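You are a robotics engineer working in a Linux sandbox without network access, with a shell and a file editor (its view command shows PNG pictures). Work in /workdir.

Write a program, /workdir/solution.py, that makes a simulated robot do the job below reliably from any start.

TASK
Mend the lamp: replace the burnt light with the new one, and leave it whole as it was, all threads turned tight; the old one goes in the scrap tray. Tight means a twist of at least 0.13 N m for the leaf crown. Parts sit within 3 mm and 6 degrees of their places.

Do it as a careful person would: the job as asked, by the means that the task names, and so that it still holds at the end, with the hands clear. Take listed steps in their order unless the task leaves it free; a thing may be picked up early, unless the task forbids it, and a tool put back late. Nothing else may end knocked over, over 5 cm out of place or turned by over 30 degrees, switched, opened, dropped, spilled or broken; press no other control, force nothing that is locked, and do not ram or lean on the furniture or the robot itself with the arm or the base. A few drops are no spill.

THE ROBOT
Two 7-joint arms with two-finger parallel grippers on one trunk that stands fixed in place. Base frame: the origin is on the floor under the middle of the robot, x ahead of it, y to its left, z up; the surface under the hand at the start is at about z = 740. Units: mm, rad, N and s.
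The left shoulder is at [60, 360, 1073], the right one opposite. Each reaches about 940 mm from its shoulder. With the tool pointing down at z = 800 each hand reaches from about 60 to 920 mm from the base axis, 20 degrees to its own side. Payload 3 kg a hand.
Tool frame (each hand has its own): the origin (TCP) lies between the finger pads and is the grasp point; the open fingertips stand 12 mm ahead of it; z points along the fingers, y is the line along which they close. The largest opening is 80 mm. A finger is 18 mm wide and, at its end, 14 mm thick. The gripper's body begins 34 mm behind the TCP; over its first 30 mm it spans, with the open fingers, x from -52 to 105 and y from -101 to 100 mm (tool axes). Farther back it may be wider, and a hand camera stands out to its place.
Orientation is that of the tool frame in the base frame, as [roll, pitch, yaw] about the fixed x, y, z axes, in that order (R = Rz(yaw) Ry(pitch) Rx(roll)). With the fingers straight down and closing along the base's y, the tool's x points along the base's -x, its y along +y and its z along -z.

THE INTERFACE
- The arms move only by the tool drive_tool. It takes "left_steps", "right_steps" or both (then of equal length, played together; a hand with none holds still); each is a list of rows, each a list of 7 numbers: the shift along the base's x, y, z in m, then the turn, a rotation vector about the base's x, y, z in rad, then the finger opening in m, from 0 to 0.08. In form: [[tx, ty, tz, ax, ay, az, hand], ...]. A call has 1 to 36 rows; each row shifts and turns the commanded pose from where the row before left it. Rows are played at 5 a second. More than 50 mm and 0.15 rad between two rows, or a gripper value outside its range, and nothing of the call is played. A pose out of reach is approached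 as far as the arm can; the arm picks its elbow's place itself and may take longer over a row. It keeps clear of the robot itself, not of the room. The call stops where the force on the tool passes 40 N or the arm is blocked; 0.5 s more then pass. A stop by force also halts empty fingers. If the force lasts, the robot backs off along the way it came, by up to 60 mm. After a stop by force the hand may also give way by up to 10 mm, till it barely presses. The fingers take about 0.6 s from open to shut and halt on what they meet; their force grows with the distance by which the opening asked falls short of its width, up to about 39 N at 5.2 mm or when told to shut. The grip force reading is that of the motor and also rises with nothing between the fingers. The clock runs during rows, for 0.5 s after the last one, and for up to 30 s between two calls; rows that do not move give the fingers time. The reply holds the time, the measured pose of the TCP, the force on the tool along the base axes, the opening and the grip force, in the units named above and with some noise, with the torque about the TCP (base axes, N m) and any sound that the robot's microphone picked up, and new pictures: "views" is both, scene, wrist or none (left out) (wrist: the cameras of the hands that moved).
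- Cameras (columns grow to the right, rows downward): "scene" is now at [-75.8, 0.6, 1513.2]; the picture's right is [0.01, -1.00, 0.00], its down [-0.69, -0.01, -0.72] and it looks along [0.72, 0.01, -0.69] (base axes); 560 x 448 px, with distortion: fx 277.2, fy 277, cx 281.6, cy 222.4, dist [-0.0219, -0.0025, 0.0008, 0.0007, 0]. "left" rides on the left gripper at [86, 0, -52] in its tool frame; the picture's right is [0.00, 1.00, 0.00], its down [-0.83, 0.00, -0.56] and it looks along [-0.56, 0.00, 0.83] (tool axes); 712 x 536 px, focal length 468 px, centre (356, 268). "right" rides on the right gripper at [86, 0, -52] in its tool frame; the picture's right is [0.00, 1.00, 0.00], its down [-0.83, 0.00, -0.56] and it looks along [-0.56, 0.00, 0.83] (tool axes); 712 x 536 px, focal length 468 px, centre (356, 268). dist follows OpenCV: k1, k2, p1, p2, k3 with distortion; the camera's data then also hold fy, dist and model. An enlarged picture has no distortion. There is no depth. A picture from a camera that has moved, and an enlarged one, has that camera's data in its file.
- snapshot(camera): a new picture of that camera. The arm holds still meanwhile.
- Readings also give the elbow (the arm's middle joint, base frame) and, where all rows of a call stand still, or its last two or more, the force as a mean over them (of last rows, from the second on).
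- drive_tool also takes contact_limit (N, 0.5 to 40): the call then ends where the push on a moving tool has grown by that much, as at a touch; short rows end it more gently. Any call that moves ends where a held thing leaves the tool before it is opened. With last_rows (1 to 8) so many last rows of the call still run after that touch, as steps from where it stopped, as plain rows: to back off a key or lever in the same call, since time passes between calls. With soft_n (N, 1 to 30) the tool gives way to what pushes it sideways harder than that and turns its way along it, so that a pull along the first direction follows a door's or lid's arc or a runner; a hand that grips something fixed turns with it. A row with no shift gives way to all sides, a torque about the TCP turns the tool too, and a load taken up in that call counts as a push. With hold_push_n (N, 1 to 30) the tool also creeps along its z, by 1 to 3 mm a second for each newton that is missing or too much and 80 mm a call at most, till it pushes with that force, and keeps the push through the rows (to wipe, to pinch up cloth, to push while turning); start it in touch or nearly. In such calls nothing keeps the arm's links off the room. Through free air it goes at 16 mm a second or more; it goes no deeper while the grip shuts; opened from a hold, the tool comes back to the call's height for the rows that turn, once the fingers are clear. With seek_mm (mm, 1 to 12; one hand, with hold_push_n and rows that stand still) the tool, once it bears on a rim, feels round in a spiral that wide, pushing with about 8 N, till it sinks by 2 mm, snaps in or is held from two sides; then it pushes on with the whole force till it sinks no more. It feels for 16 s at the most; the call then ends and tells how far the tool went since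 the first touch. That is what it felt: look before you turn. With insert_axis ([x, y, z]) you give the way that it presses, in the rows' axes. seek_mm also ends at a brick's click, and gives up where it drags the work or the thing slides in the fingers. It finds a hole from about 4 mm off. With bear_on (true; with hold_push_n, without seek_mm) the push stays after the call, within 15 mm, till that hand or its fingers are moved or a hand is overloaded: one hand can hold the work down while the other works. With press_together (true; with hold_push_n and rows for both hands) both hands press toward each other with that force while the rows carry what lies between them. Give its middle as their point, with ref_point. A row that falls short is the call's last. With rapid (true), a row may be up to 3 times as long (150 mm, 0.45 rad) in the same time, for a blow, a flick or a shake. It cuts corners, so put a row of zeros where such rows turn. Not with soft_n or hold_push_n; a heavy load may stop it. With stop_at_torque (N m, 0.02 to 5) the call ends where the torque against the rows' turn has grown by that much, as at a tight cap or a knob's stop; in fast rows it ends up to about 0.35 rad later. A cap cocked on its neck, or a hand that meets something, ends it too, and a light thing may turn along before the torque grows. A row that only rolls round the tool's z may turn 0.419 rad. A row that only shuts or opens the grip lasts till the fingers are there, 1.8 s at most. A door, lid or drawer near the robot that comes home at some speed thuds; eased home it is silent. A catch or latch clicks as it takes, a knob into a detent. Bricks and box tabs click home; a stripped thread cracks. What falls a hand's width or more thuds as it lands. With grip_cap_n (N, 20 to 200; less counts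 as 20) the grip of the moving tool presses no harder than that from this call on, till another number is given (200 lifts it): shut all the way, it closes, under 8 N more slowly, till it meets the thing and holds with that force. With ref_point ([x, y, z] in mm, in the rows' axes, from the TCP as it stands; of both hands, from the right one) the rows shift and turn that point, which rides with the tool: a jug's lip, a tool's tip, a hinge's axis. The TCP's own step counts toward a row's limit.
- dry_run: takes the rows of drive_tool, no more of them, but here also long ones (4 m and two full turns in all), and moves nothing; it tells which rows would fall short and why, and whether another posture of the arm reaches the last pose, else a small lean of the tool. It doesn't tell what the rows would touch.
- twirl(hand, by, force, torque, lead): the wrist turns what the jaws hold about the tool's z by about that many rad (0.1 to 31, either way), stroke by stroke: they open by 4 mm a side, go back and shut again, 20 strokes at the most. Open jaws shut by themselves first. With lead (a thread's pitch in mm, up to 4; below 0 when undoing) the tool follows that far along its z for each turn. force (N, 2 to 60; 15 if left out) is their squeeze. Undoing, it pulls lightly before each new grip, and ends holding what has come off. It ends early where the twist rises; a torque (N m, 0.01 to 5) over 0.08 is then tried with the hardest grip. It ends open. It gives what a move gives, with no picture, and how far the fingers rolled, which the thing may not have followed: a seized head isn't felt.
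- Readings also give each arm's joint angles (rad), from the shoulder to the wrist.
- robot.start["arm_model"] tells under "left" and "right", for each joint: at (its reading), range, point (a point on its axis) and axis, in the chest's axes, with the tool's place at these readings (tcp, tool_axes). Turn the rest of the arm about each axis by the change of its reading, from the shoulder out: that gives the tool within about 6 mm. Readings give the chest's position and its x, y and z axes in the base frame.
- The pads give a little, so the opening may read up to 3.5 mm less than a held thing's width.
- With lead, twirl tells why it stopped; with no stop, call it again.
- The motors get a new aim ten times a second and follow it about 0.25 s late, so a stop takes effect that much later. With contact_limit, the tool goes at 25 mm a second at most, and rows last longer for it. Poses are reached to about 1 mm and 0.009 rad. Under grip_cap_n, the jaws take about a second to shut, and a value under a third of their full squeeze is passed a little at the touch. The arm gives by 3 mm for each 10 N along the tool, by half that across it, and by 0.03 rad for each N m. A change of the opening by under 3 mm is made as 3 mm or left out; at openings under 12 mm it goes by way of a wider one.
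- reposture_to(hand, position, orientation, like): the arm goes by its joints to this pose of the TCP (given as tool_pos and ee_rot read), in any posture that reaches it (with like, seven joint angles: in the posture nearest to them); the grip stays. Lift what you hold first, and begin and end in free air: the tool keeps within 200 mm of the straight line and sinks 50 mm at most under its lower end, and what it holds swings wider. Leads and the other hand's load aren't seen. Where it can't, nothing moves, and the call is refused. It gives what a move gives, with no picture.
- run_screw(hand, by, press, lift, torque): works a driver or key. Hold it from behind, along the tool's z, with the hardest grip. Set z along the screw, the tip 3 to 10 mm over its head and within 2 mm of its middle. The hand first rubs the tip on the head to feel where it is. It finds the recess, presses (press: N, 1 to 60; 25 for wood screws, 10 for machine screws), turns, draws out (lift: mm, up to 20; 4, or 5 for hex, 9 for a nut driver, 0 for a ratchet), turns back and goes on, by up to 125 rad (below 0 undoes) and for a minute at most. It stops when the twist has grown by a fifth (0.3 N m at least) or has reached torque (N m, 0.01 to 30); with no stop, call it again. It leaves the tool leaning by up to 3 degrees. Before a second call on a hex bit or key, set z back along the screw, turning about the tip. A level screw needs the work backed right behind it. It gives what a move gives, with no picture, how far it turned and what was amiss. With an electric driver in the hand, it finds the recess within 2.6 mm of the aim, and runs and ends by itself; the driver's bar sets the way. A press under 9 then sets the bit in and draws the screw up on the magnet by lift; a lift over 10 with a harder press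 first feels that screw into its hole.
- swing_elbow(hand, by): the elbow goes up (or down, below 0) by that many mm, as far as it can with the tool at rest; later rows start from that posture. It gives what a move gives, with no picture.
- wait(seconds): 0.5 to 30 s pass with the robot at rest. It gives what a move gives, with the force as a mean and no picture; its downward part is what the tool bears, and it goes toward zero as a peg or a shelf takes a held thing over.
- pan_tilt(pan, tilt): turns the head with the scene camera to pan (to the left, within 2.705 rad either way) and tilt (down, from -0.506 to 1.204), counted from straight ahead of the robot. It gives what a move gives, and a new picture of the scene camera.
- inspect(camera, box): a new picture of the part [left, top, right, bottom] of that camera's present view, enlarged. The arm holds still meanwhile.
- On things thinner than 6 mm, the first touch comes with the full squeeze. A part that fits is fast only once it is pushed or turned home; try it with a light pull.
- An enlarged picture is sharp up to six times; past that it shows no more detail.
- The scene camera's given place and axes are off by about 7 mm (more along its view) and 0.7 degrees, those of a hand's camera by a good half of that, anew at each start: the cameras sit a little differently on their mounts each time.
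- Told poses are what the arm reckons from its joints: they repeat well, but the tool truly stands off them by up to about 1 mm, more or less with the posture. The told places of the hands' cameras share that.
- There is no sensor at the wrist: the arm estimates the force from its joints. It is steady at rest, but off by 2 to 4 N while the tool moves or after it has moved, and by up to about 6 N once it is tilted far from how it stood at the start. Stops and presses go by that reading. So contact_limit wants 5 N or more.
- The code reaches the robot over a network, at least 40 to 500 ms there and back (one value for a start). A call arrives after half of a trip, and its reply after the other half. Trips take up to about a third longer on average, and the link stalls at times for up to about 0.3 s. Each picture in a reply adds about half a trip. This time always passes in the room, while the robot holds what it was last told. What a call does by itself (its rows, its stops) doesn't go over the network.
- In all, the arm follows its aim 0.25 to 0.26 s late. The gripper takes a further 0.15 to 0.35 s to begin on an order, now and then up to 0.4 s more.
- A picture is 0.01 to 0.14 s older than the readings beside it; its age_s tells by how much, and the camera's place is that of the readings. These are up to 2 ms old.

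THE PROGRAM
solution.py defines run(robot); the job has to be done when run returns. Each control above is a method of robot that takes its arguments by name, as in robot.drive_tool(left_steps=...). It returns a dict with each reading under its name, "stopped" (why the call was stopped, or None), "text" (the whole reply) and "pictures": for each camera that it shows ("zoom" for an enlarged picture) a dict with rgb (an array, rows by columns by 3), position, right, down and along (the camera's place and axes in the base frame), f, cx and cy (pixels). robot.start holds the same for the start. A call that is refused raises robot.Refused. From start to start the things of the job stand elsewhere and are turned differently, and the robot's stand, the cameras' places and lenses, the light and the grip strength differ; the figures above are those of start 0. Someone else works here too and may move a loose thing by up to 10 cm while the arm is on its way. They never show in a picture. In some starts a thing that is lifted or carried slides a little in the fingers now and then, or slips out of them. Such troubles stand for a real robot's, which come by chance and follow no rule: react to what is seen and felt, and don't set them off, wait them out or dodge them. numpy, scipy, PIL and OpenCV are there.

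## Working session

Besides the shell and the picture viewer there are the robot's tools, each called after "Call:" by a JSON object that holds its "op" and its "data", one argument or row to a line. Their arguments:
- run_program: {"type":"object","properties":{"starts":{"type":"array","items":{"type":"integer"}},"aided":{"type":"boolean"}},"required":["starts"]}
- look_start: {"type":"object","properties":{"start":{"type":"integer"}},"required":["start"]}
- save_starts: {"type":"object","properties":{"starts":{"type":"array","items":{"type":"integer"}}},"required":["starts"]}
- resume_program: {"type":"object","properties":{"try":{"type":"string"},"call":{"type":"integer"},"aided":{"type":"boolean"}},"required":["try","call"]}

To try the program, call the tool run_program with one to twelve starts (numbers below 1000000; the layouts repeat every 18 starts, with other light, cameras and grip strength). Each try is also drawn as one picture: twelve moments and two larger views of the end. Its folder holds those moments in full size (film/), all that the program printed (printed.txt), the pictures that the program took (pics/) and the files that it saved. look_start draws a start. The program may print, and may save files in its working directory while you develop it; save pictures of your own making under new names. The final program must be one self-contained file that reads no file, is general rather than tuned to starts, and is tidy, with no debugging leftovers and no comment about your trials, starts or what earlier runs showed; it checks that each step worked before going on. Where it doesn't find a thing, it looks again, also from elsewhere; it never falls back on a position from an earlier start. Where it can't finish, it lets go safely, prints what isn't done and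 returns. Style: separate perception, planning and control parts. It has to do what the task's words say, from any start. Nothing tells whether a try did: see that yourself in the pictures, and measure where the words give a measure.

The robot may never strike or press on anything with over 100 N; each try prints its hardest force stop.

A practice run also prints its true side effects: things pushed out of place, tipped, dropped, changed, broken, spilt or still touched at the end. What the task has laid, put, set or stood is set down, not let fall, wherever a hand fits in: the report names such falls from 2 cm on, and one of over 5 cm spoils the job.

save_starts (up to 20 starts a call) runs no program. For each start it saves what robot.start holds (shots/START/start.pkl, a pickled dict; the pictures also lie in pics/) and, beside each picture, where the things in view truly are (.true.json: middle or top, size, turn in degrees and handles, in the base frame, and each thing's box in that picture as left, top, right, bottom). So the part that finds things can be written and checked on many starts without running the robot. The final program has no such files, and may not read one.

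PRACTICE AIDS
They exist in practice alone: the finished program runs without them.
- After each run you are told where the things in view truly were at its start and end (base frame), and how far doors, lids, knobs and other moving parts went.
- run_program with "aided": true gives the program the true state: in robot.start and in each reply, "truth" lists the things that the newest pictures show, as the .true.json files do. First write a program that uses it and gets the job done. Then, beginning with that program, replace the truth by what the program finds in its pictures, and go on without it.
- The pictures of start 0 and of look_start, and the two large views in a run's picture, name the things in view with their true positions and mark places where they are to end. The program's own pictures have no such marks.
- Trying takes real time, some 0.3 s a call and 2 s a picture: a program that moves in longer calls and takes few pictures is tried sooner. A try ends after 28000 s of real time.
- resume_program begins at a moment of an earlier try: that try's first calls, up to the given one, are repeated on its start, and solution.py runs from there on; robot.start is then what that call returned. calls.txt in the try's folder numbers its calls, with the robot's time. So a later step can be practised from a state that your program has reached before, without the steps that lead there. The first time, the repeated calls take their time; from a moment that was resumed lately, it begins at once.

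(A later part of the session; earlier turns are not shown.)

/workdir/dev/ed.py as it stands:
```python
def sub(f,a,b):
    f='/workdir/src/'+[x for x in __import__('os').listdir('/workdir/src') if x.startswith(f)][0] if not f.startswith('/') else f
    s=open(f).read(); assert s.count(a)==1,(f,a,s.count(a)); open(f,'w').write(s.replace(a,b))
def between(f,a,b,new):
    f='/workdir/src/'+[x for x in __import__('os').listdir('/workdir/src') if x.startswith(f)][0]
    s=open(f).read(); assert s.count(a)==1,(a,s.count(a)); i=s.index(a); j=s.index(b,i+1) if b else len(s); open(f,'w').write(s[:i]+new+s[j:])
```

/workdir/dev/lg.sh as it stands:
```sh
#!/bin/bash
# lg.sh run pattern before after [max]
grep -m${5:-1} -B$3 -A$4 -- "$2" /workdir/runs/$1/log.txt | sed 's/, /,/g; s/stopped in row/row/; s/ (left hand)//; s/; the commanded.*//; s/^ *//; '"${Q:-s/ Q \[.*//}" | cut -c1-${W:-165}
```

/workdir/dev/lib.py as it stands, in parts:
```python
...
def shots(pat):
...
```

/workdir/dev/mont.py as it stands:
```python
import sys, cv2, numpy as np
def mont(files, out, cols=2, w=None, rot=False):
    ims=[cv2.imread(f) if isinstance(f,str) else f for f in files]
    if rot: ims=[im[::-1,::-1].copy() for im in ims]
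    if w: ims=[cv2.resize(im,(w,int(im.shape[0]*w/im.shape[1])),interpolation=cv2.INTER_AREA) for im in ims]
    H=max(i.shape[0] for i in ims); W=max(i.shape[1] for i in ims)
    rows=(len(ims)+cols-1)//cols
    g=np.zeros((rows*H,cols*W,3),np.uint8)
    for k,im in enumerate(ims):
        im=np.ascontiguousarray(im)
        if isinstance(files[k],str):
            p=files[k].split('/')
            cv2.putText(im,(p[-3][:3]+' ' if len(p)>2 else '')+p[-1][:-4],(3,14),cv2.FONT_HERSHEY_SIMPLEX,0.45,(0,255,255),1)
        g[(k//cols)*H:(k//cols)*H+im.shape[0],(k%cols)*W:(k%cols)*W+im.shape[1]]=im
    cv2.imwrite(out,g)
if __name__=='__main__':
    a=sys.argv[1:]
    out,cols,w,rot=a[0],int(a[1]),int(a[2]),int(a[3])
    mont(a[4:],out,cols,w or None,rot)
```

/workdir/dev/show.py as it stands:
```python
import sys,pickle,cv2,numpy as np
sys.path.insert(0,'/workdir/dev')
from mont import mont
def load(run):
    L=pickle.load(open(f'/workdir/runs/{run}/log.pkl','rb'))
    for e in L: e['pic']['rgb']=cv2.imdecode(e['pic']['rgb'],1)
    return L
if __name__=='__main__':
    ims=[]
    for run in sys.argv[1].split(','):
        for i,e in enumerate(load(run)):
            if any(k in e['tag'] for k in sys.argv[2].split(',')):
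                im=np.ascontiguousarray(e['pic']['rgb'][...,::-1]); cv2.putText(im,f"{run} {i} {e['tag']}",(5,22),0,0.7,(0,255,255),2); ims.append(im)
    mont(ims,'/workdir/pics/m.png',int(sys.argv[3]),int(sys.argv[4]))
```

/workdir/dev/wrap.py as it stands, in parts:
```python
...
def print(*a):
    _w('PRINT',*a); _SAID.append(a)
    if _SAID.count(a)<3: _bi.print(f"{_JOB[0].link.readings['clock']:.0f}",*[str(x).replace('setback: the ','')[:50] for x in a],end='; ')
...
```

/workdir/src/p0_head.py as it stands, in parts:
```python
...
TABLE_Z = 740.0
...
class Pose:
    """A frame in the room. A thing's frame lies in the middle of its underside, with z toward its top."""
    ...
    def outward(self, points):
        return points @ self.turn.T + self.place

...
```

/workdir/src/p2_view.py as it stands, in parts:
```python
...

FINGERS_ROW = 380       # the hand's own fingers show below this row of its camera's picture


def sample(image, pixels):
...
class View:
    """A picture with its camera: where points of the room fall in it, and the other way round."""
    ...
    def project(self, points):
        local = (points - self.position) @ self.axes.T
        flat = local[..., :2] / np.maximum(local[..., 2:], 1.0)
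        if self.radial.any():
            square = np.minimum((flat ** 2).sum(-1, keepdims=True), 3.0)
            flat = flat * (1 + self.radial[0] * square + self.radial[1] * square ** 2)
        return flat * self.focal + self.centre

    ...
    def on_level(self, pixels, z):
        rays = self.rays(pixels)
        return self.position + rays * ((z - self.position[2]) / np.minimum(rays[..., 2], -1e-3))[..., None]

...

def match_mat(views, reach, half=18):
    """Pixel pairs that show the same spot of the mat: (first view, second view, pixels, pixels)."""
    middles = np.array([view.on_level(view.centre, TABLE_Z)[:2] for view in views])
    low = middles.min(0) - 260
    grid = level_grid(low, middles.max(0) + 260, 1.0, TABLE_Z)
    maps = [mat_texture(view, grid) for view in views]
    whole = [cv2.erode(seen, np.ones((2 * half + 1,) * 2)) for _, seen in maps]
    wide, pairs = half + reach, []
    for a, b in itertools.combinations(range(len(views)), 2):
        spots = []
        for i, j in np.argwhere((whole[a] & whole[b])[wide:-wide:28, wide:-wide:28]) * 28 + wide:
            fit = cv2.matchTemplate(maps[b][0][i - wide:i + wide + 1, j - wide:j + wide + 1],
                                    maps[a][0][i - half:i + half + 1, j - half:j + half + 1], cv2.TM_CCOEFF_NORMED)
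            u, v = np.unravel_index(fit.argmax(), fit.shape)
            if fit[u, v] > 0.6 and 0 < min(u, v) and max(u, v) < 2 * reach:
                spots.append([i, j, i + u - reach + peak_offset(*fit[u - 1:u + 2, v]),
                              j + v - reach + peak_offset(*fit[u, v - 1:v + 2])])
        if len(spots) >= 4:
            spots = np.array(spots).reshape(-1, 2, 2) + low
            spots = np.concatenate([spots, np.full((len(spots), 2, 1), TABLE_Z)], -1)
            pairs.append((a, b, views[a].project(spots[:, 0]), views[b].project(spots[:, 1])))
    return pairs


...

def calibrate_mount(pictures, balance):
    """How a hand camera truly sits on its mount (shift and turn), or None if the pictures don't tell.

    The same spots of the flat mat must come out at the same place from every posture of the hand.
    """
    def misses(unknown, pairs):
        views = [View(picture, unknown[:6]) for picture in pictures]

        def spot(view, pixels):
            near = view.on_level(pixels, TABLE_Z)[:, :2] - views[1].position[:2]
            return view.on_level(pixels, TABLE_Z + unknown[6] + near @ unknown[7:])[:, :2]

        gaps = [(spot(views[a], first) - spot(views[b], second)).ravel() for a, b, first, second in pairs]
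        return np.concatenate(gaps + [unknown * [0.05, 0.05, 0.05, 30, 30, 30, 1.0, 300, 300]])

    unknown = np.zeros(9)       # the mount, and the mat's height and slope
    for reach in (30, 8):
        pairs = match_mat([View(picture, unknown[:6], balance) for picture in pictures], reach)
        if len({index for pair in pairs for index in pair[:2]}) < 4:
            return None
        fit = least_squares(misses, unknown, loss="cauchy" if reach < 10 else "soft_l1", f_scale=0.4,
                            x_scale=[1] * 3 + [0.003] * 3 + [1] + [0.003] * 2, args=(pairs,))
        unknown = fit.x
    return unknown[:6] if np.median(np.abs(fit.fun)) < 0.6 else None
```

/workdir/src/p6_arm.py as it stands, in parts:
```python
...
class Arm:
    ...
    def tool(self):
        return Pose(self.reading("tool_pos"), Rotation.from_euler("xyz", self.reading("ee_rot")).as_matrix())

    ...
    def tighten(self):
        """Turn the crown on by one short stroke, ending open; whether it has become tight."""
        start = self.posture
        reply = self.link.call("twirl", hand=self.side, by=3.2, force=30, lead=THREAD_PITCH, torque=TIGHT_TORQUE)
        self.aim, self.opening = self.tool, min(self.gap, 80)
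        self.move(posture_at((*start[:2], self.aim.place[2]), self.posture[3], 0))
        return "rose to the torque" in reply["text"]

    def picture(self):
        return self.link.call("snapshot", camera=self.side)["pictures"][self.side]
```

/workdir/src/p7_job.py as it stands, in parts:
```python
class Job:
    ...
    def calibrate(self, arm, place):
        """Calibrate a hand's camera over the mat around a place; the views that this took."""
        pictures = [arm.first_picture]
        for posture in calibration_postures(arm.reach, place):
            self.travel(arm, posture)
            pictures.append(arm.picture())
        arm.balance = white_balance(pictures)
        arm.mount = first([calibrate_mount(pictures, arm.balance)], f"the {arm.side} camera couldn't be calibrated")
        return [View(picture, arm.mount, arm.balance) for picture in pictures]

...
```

```bash
cd /workdir/dev && python - <<'E'
from ed import *
sub('p2','def match_mat(views, reach, half=18):','def match_mat(views, half=18, reach=24):')
between('p2','def calibrate_mount(',None,'''def fingertip_rows(views, tips):
    """The rows at which the edges of the open fingertips show, near where the last view expects those points."""
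    pixels, steps = views[-1].project(tips), np.arange(-25, 25, 0.25)
    colours = np.median([view.colours(pixels[:, None] + steps[:, None] * [0, 1] + [aside, 0])
                         for view in views for aside in range(-8, 9, 2)], 0)
    return pixels[:, 1] + steps[4:-4][np.linalg.norm(colours[:, 8:] - colours[:, :-8], axis=-1).argmax(1)]


def calibrate_mount(pictures, tool, balance):
    """How a hand camera truly sits on its mount (shift and turn), or None if the pictures don't tell.

    The same spots of the flat mat must come out at the same place from every posture of the hand,
    and the fingertips must show where they are. The tool's pose is that of the last picture.
    """
    pairs, tips = match_mat([View(picture, balance=balance) for picture in pictures]), tool.outward(FINGERTIPS)
    if len({index for pair in pairs for index in pair[:2]}) < 4:
        return None

    def views_for(unknown):
        return [View(picture, unknown[:6]) for picture in pictures]

    def misses(unknown, rows):
        views = views_for(unknown)

        def spot(view, pixels):
            near = view.on_level(pixels, TABLE_Z)[:, :2] - views[1].position[:2]
            return view.on_level(pixels, TABLE_Z + unknown[6] + near @ unknown[7:])[:, :2]

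        gaps = [(spot(views[a], first) - spot(views[b], second)).ravel() for a, b, first, second in pairs]
        if rows is not None:
            gaps.append(4 * (views[-1].project(tips)[:, 1] - rows).mean(keepdims=True))
        return np.concatenate(gaps + [unknown * [0.05, 0.05, 0.05, 30, 30, 30, 1.0, 300, 300]])

    solve = partial(least_squares, misses, loss="soft_l1", f_scale=0.4, x_scale=[1] * 3 + [0.003] * 3 + [1] + [0.003] * 2)
    rough = solve(np.zeros(9), args=(None,)).x      # the mount, then the mat's height and slope
    fit = solve(rough, args=(fingertip_rows(views_for(rough), tips),))
    return fit.x[:6] if np.median(np.abs(fit.fun)) < 0.7 else None
''')
sub('p2','''camera's picture
''','''camera's picture
FINGERTIPS = np.array([[8.0, -45.0, 10.5], [8.0, 45.0, 10.5]])      # on their edges, in the open hand's frame
''')
sub('p7','calibrate_mount(pictures, arm.balance)','calibrate_mount(pictures, arm.tool, arm.balance)')
E
cd ..; cat > dev/t_cal2.py <<'E'
from lib import *
import lib,json
_ls=least_squares; FIT=[]
def ls(*a,**k): FIT.append(_ls(*a,**k)); return FIT[-1]
lib.least_squares=ls; A=[]
for run in sorted(glob.glob('runs/01[23]*')):
    L=load(run[5:]); e=[e for e in shots(run[5:]) if e['side']=='left']
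    if not e: continue
    P=[x['pic'] for x in L[1:6]]; p0=json.load(open(run+'/pics/000_left.json')); p0['rgb']=cv2.imread(run+'/pics/000_left.png')[...,::-1].copy()
    m=calibrate_mount([p0]+P,Pose(L[5]['p'],L[5]['R']),e[0]['balance']); a,b=FIT[-2:]; A.append([*(b.x-a.x)[:3],a.x[6],b.x[6],np.median(abs(a.fun)),np.median(abs(b.fun)),b.fun[-10]])
    print(run[5:],np.array(A[-1]))
print(np.median(A,0))
E
python dev/t_cal2.py
```

```text
012_start0 [ 0.    0.04 -0.02 -0.28 -0.26  0.16  0.16  0.13]
012_start1 [-0.    0.17 -0.04 -0.34 -0.29  0.15  0.15  0.19]
012_start2 [-0.    0.02 -0.01  0.07  0.08  0.11  0.11  0.05]
012_start3 [  0.04  -0.28   0.12   0.46   0.33   0.25   0.26 -12.91]
012_start4 [-0.01 -0.19  0.09 -0.19 -0.28  0.18  0.18 -4.3 ]
012_start6 [ 0.01 -0.24  0.09 -0.35 -0.46  0.16  0.17 -3.76]
012_start7 [-0.04 -0.36  0.1   0.4   0.29  0.18  0.19 -3.42]
013_start10 [ 0.01 -0.17  0.07  0.11  0.04  0.15  0.15 -1.66]
013_start11 [ 0.01 -0.15  0.05  0.13  0.08  0.11  0.11 -0.52]
013_start12 [ 0.   -0.24  0.05  0.36  0.29  0.14  0.14 -0.35]
013_start13 [-0.    0.05 -0.02  0.02  0.05  0.19  0.19  0.07]
013_start14 [ 0.   -0.03  0.01  0.8   0.79  0.2   0.19 -0.05]
013_start15 [-0.    0.13 -0.04  0.31  0.36  0.13  0.13  0.39]
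013_start16 [-0.    0.1  -0.03  0.25  0.29  0.1   0.1   0.16]
013_start17 [ 0.02 -0.22  0.05  0.74  0.66  0.14  0.14 -5.6 ]
013_start18 [ 0.01  0.13 -0.06 -0.21 -0.17  0.14  0.15  0.37]
013_start21 [  0.06  -0.47   0.17   2.2    2.01   0.3    0.29 -36.37]
013_start8 [ 0.    0.18 -0.04 -0.65 -0.59  0.19  0.19  0.18]
013_start9 [  0.01  -0.19   0.08   0.73   0.63   0.2    0.21 -11.08]
[ 0.   -0.15  0.05  0.13  0.08  0.16  0.16 -0.35]
```

```bash
cd /workdir/dev && python - <<'E'
from ed import *
sub('p2','gaps.append(4 * (','gaps.append(80 * (')
sub('p2','[[8.0, -45.0, 10.5], [8.0, 45.0, 10.5]]','[[8.0, -45.0, 10.4], [8.0, 45.0, 10.4]]')
E
cd ..; python dev/t_cal2.py | tail -8
```

```text
013_start15 [-0.    0.25 -0.08  0.31  0.4   0.13  0.14  0.03]
013_start16 [-0.01  0.23 -0.07  0.25  0.33  0.1   0.1   0.02]
013_start17 [ 0.05 -0.46  0.1   0.74  0.57  0.14  0.15 -0.04]
013_start18 [ 0.01  0.27 -0.12 -0.21 -0.12  0.14  0.15  0.03]
013_start21 [ 0.22 -2.12  0.77  2.2   1.24  0.3   0.3  -0.09]
013_start8 [ 0.    0.32 -0.06 -0.65 -0.55  0.19  0.18  0.01]
013_start9 [ 0.05 -0.73  0.29  0.73  0.37  0.2   0.24 -0.07]
[ 0.   -0.09  0.03  0.13  0.1   0.16  0.16 -0.01]
```

```bash
cd /workdir; cat > dev/stats.py <<'E'
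import sys,re,glob,collections,numpy as np
D=collections.defaultdict(list)
for f in sorted(sum([glob.glob(f'/workdir/runs/{p}/log.txt') for p in sys.argv[1:]],[])):
    for l in open(f):
        m=re.match(r'\s*SEE (\S+) (\S+ \S+) (?:None|\[(.*?)\] tilt (\S+)(?:\s+ERR \[(.*?)\] z (\S+) tilt (\S+))?) ag \[(.*?)\]',l)
        if m:
            ag=float(m[8] or 'nan')
            D[m[1],m[2]].append([np.nan]*3+[ag,not m[3]] if not m[5] else [np.hypot(*eval(m[5])),eval(m[3])[2]-float(m[6]),abs(float(m[4])-float(m[7])),ag,0])
import warnings; warnings.simplefilter('ignore')
for k,v in sorted(D.items()):
    v=np.array(v); ok=v[v[:,4]==0]
    if len(ok): print(k[0][:12],k[1].split()[k[1].endswith('light')-1][:6],len(v),'none',int(v[:,4].sum()),'xy %.1f/%.1f'%(np.nanmedian(ok[:,0]),np.nanmax(ok[:,0])),'z %.1f..%.1f'%(np.nanmin(ok[:,1]),np.nanmax(ok[:,1])),'t %.0f'%np.nanmax(ok[:,2]),'ag',np.sort(ok[:,3])[:2],np.nanmedian(ok[:,3]).round(2))
E
python dev/stats.py '013*'; for s in 8 9 10 11 12 13 14 15 17 18; do grep -c "screw_on>tighten.*twirl\|screw_on>tighten.*roll" runs/013_start$s/log.txt; done | xargs; W=330 dev/lg.sh 013_start9 'rose to' 3 2
```

```text
find_again collar 39 none 0 xy 0.8/2.0 z -0.6..1.9 t 0 ag [0.61 0.63] 0.72
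find_again burnt 53 none 1 xy 0.6/1.6 z -1.9..1.8 t 0 ag [0.58 0.59] 0.8
find_again shade 36 none 0 xy 0.7/1.6 z -0.1..2.3 t 0 ag [0.68 0.68] 0.75
find_again diffus 38 none 1 xy 0.7/1.4 z -0.4..1.7 t 0 ag [0.66 0.67] 0.85
find_again crown 39 none 0 xy 0.5/2.5 z -0.2..6.0 t 0 ag [0.34 0.35] 0.45
find_again new 12 none 0 xy 0.7/1.1 z 0.1..1.9 t 0 ag [0.84 0.86] 0.87
find_foot foot 12 none 0 xy 0.7/1.0 z 0.0..0.0 t 0 ag [nan nan] nan
find_on_rod collar 14 none 0 xy 0.5/1.1 z -0.8..1.8 t 0 ag [0.76 0.77] 0.82
find_on_rod shade 12 none 0 xy 0.8/1.3 z -0.2..2.2 t 0 ag [0.85 0.86] 0.87
find_on_rod diffus 11 none 0 xy 0.8/1.5 z -0.1..2.2 t 0 ag [0.68 0.69] 0.73
find_on_rod crown 11 none 0 xy 0.5/0.9 z -0.4..1.2 t 0 ag [0.72 0.72] 0.77
find_on_rod new 12 none 0 xy 0.8/1.8 z 0.4..4.2 t 0 ag [0.65 0.65] 0.66
find_part collar 2 none 0 xy 0.4/0.4 z 0.3..0.5 t 0 ag [0.86 0.89] 0.88
find_part burnt 2 none 0 xy 1.4/1.5 z 0.1..2.2 t 0 ag [0.45 0.78] 0.62
find_part diffus 2 none 0 xy 0.6/0.6 z 0.1..0.7 t 0 ag [0.68 0.86] 0.77
find_part new 24 none 0 xy 0.7/1.2 z 0.3..2.1 t 0 ag [0.4  0.41] 0.88
find_tray tray 34 none 0 xy 0.7/6.4 z 0.0..0.0 t 0 ag [nan nan] nan
pose_in_hand collar 64 none 0 xy 0.6/1.5 z -0.4..2.5 t 1 ag [0.6 0.6] 0.69
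pose_in_hand burnt 30 none 0 xy 0.6/1.4 z -1.6..3.7 t 2 ag [0.59 0.59] 0.72
pose_in_hand shade 62 none 0 xy 0.7/1.7 z -0.4..3.1 t 1 ag [0.61 0.63] 0.7
pose_in_hand diffus 64 none 0 xy 0.7/1.4 z -0.5..1.9 t 1 ag [0.69 0.69] 0.77
pose_in_hand crown 67 none 0 xy 0.8/2.9 z -1.0..11.9 t 19 ag [0.32 0.32] 0.58
pose_in_hand new 31 none 0 xy 0.7/1.4 z -0.8..1.9 t 1 ag [0.51 0.51] 0.69
sight_foot foot 178 none 0 xy 0.8/2.7 z -0.1..0.1 t 0 ag [nan nan] nan
7 7 7 7 7 7 7 7 7 7
#390 656 l screw_on>tighten [735.8,108.3,867.7] 0.65 0.007 e [0.2,-0.6,0.0] F [0.4,-0.8,-0.4] Mz 0.12 g 41.9 
#391 657 l screw_on [735.7,108.2,867.8] 0.65 0.007 e [0.1,-0.7,0.1] F [0.3,-1.1,-0.3] Mz 0.12 g 41.9 
#392 659 l screw_on>screw [736.2,108.8,868.6] -2.43 0.003 e [0.6,-0.1,0.9] F [0.5,-0.8,0.2] Mz 0.1 g 41.9 
#393 675 l screw_on>tighten [736.2,110.0,867.7] -3.03 0.003 e [0.6,1.1,0.0] F [1.9,-1.2,-0.7] Mz 0.02 g 41.9 fingers rolled: 1.518 | strokes: 3 | stopped: the twist at the wrist rose to the torque asked for
#394 676 l screw_on>tighten [735.2,109.4,867.5] -3.03 0.003 e [-0.4,0.5,-0.2] F [1.0,-0.3,0.8] Mz 0.02 g 41.9 
#395 678 l check_seat>feel [735.2,109.2,915.1] -3.03 0.001 e [-0.4,0.3,0.1] F [0.3,-2.5,-0.5] Mz 0.04 g 41.9 
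```

```bash
cd /workdir && ls && ls src dev runs && wc -l src/*.py && cat dev/build.sh
```

```text
__pycache__
dev
pics
runs
shots
solution.py
src
start0
dev:
a1.py
a2.py
build.sh
e1.py
e2.py
e3.py
e4.py
e5.py
e6.py
e7.py
e8.py
ed.py
lg.sh
lib.py
lying.py
mont.py
mounts.pkl
pick.py
show.py
slides.py
stats.py
t_cal.py
t_cal2.py
t_cal3.py
t_col.py
t_cov.py
t_cr.py
t_dim.py
t_find.py
t_hand.py
t_lamp.py
t_map.py
t_map2.py
t_plan.py
t_prof.py
t_rod.py
t_sh.py
t_sh2.py
t_sh3.py
t_sh4.py
t_sh5.py
t_way.py
t_x.py
v5.py
wrap.py
xlib.py

runs:
002_start1
003_start2
004_start2
005_start2
006_start2
007_start3
008_start0
008_start11
008_start6
008_start7
009_start0
009_start1
009_start10
009_start11
009_start2
009_start3
009_start4
009_start5
009_start6
009_start7
009_start8
009_start9
010_start0
010_start1
010_start3
010_start5
011_start0
011_start1
011_start2
011_start3
011_start4
011_start5
011_start6
011_start7
012_start0
012_start1
012_start2
012_start3
012_start4
012_start6
012_start7
013_start10
013_start11
013_start12
013_start13
013_start14
013_start15
013_start16
013_start17
013_start18
013_start21
013_start8
013_start9

src:
p0_head.py
p1_things.py
p2_view.py
p3_fit.py
p4_find.py
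p5_plan.py
p6_arm.py
p7_job.py
   84 src/p0_head.py
  125 src/p1_things.py
  202 src/p2_view.py
  102 src/p3_fit.py
  155 src/p4_find.py
  460 src/p5_plan.py
  180 src/p6_arm.py
  458 src/p7_job.py
 1766 total
#!/bin/bash
# build.sh [extra files...]: no args = clean final file; "dev" adds the logging wrapper
cd /workdir; cat src/p*.py > solution.py
if [ "$1" = dev ]; then shift; cat dev/wrap.py "$@" >> solution.py; fi
python -m py_compile solution.py && wc -l solution.py; python -m pyflakes solution.py 2>/dev/null
```

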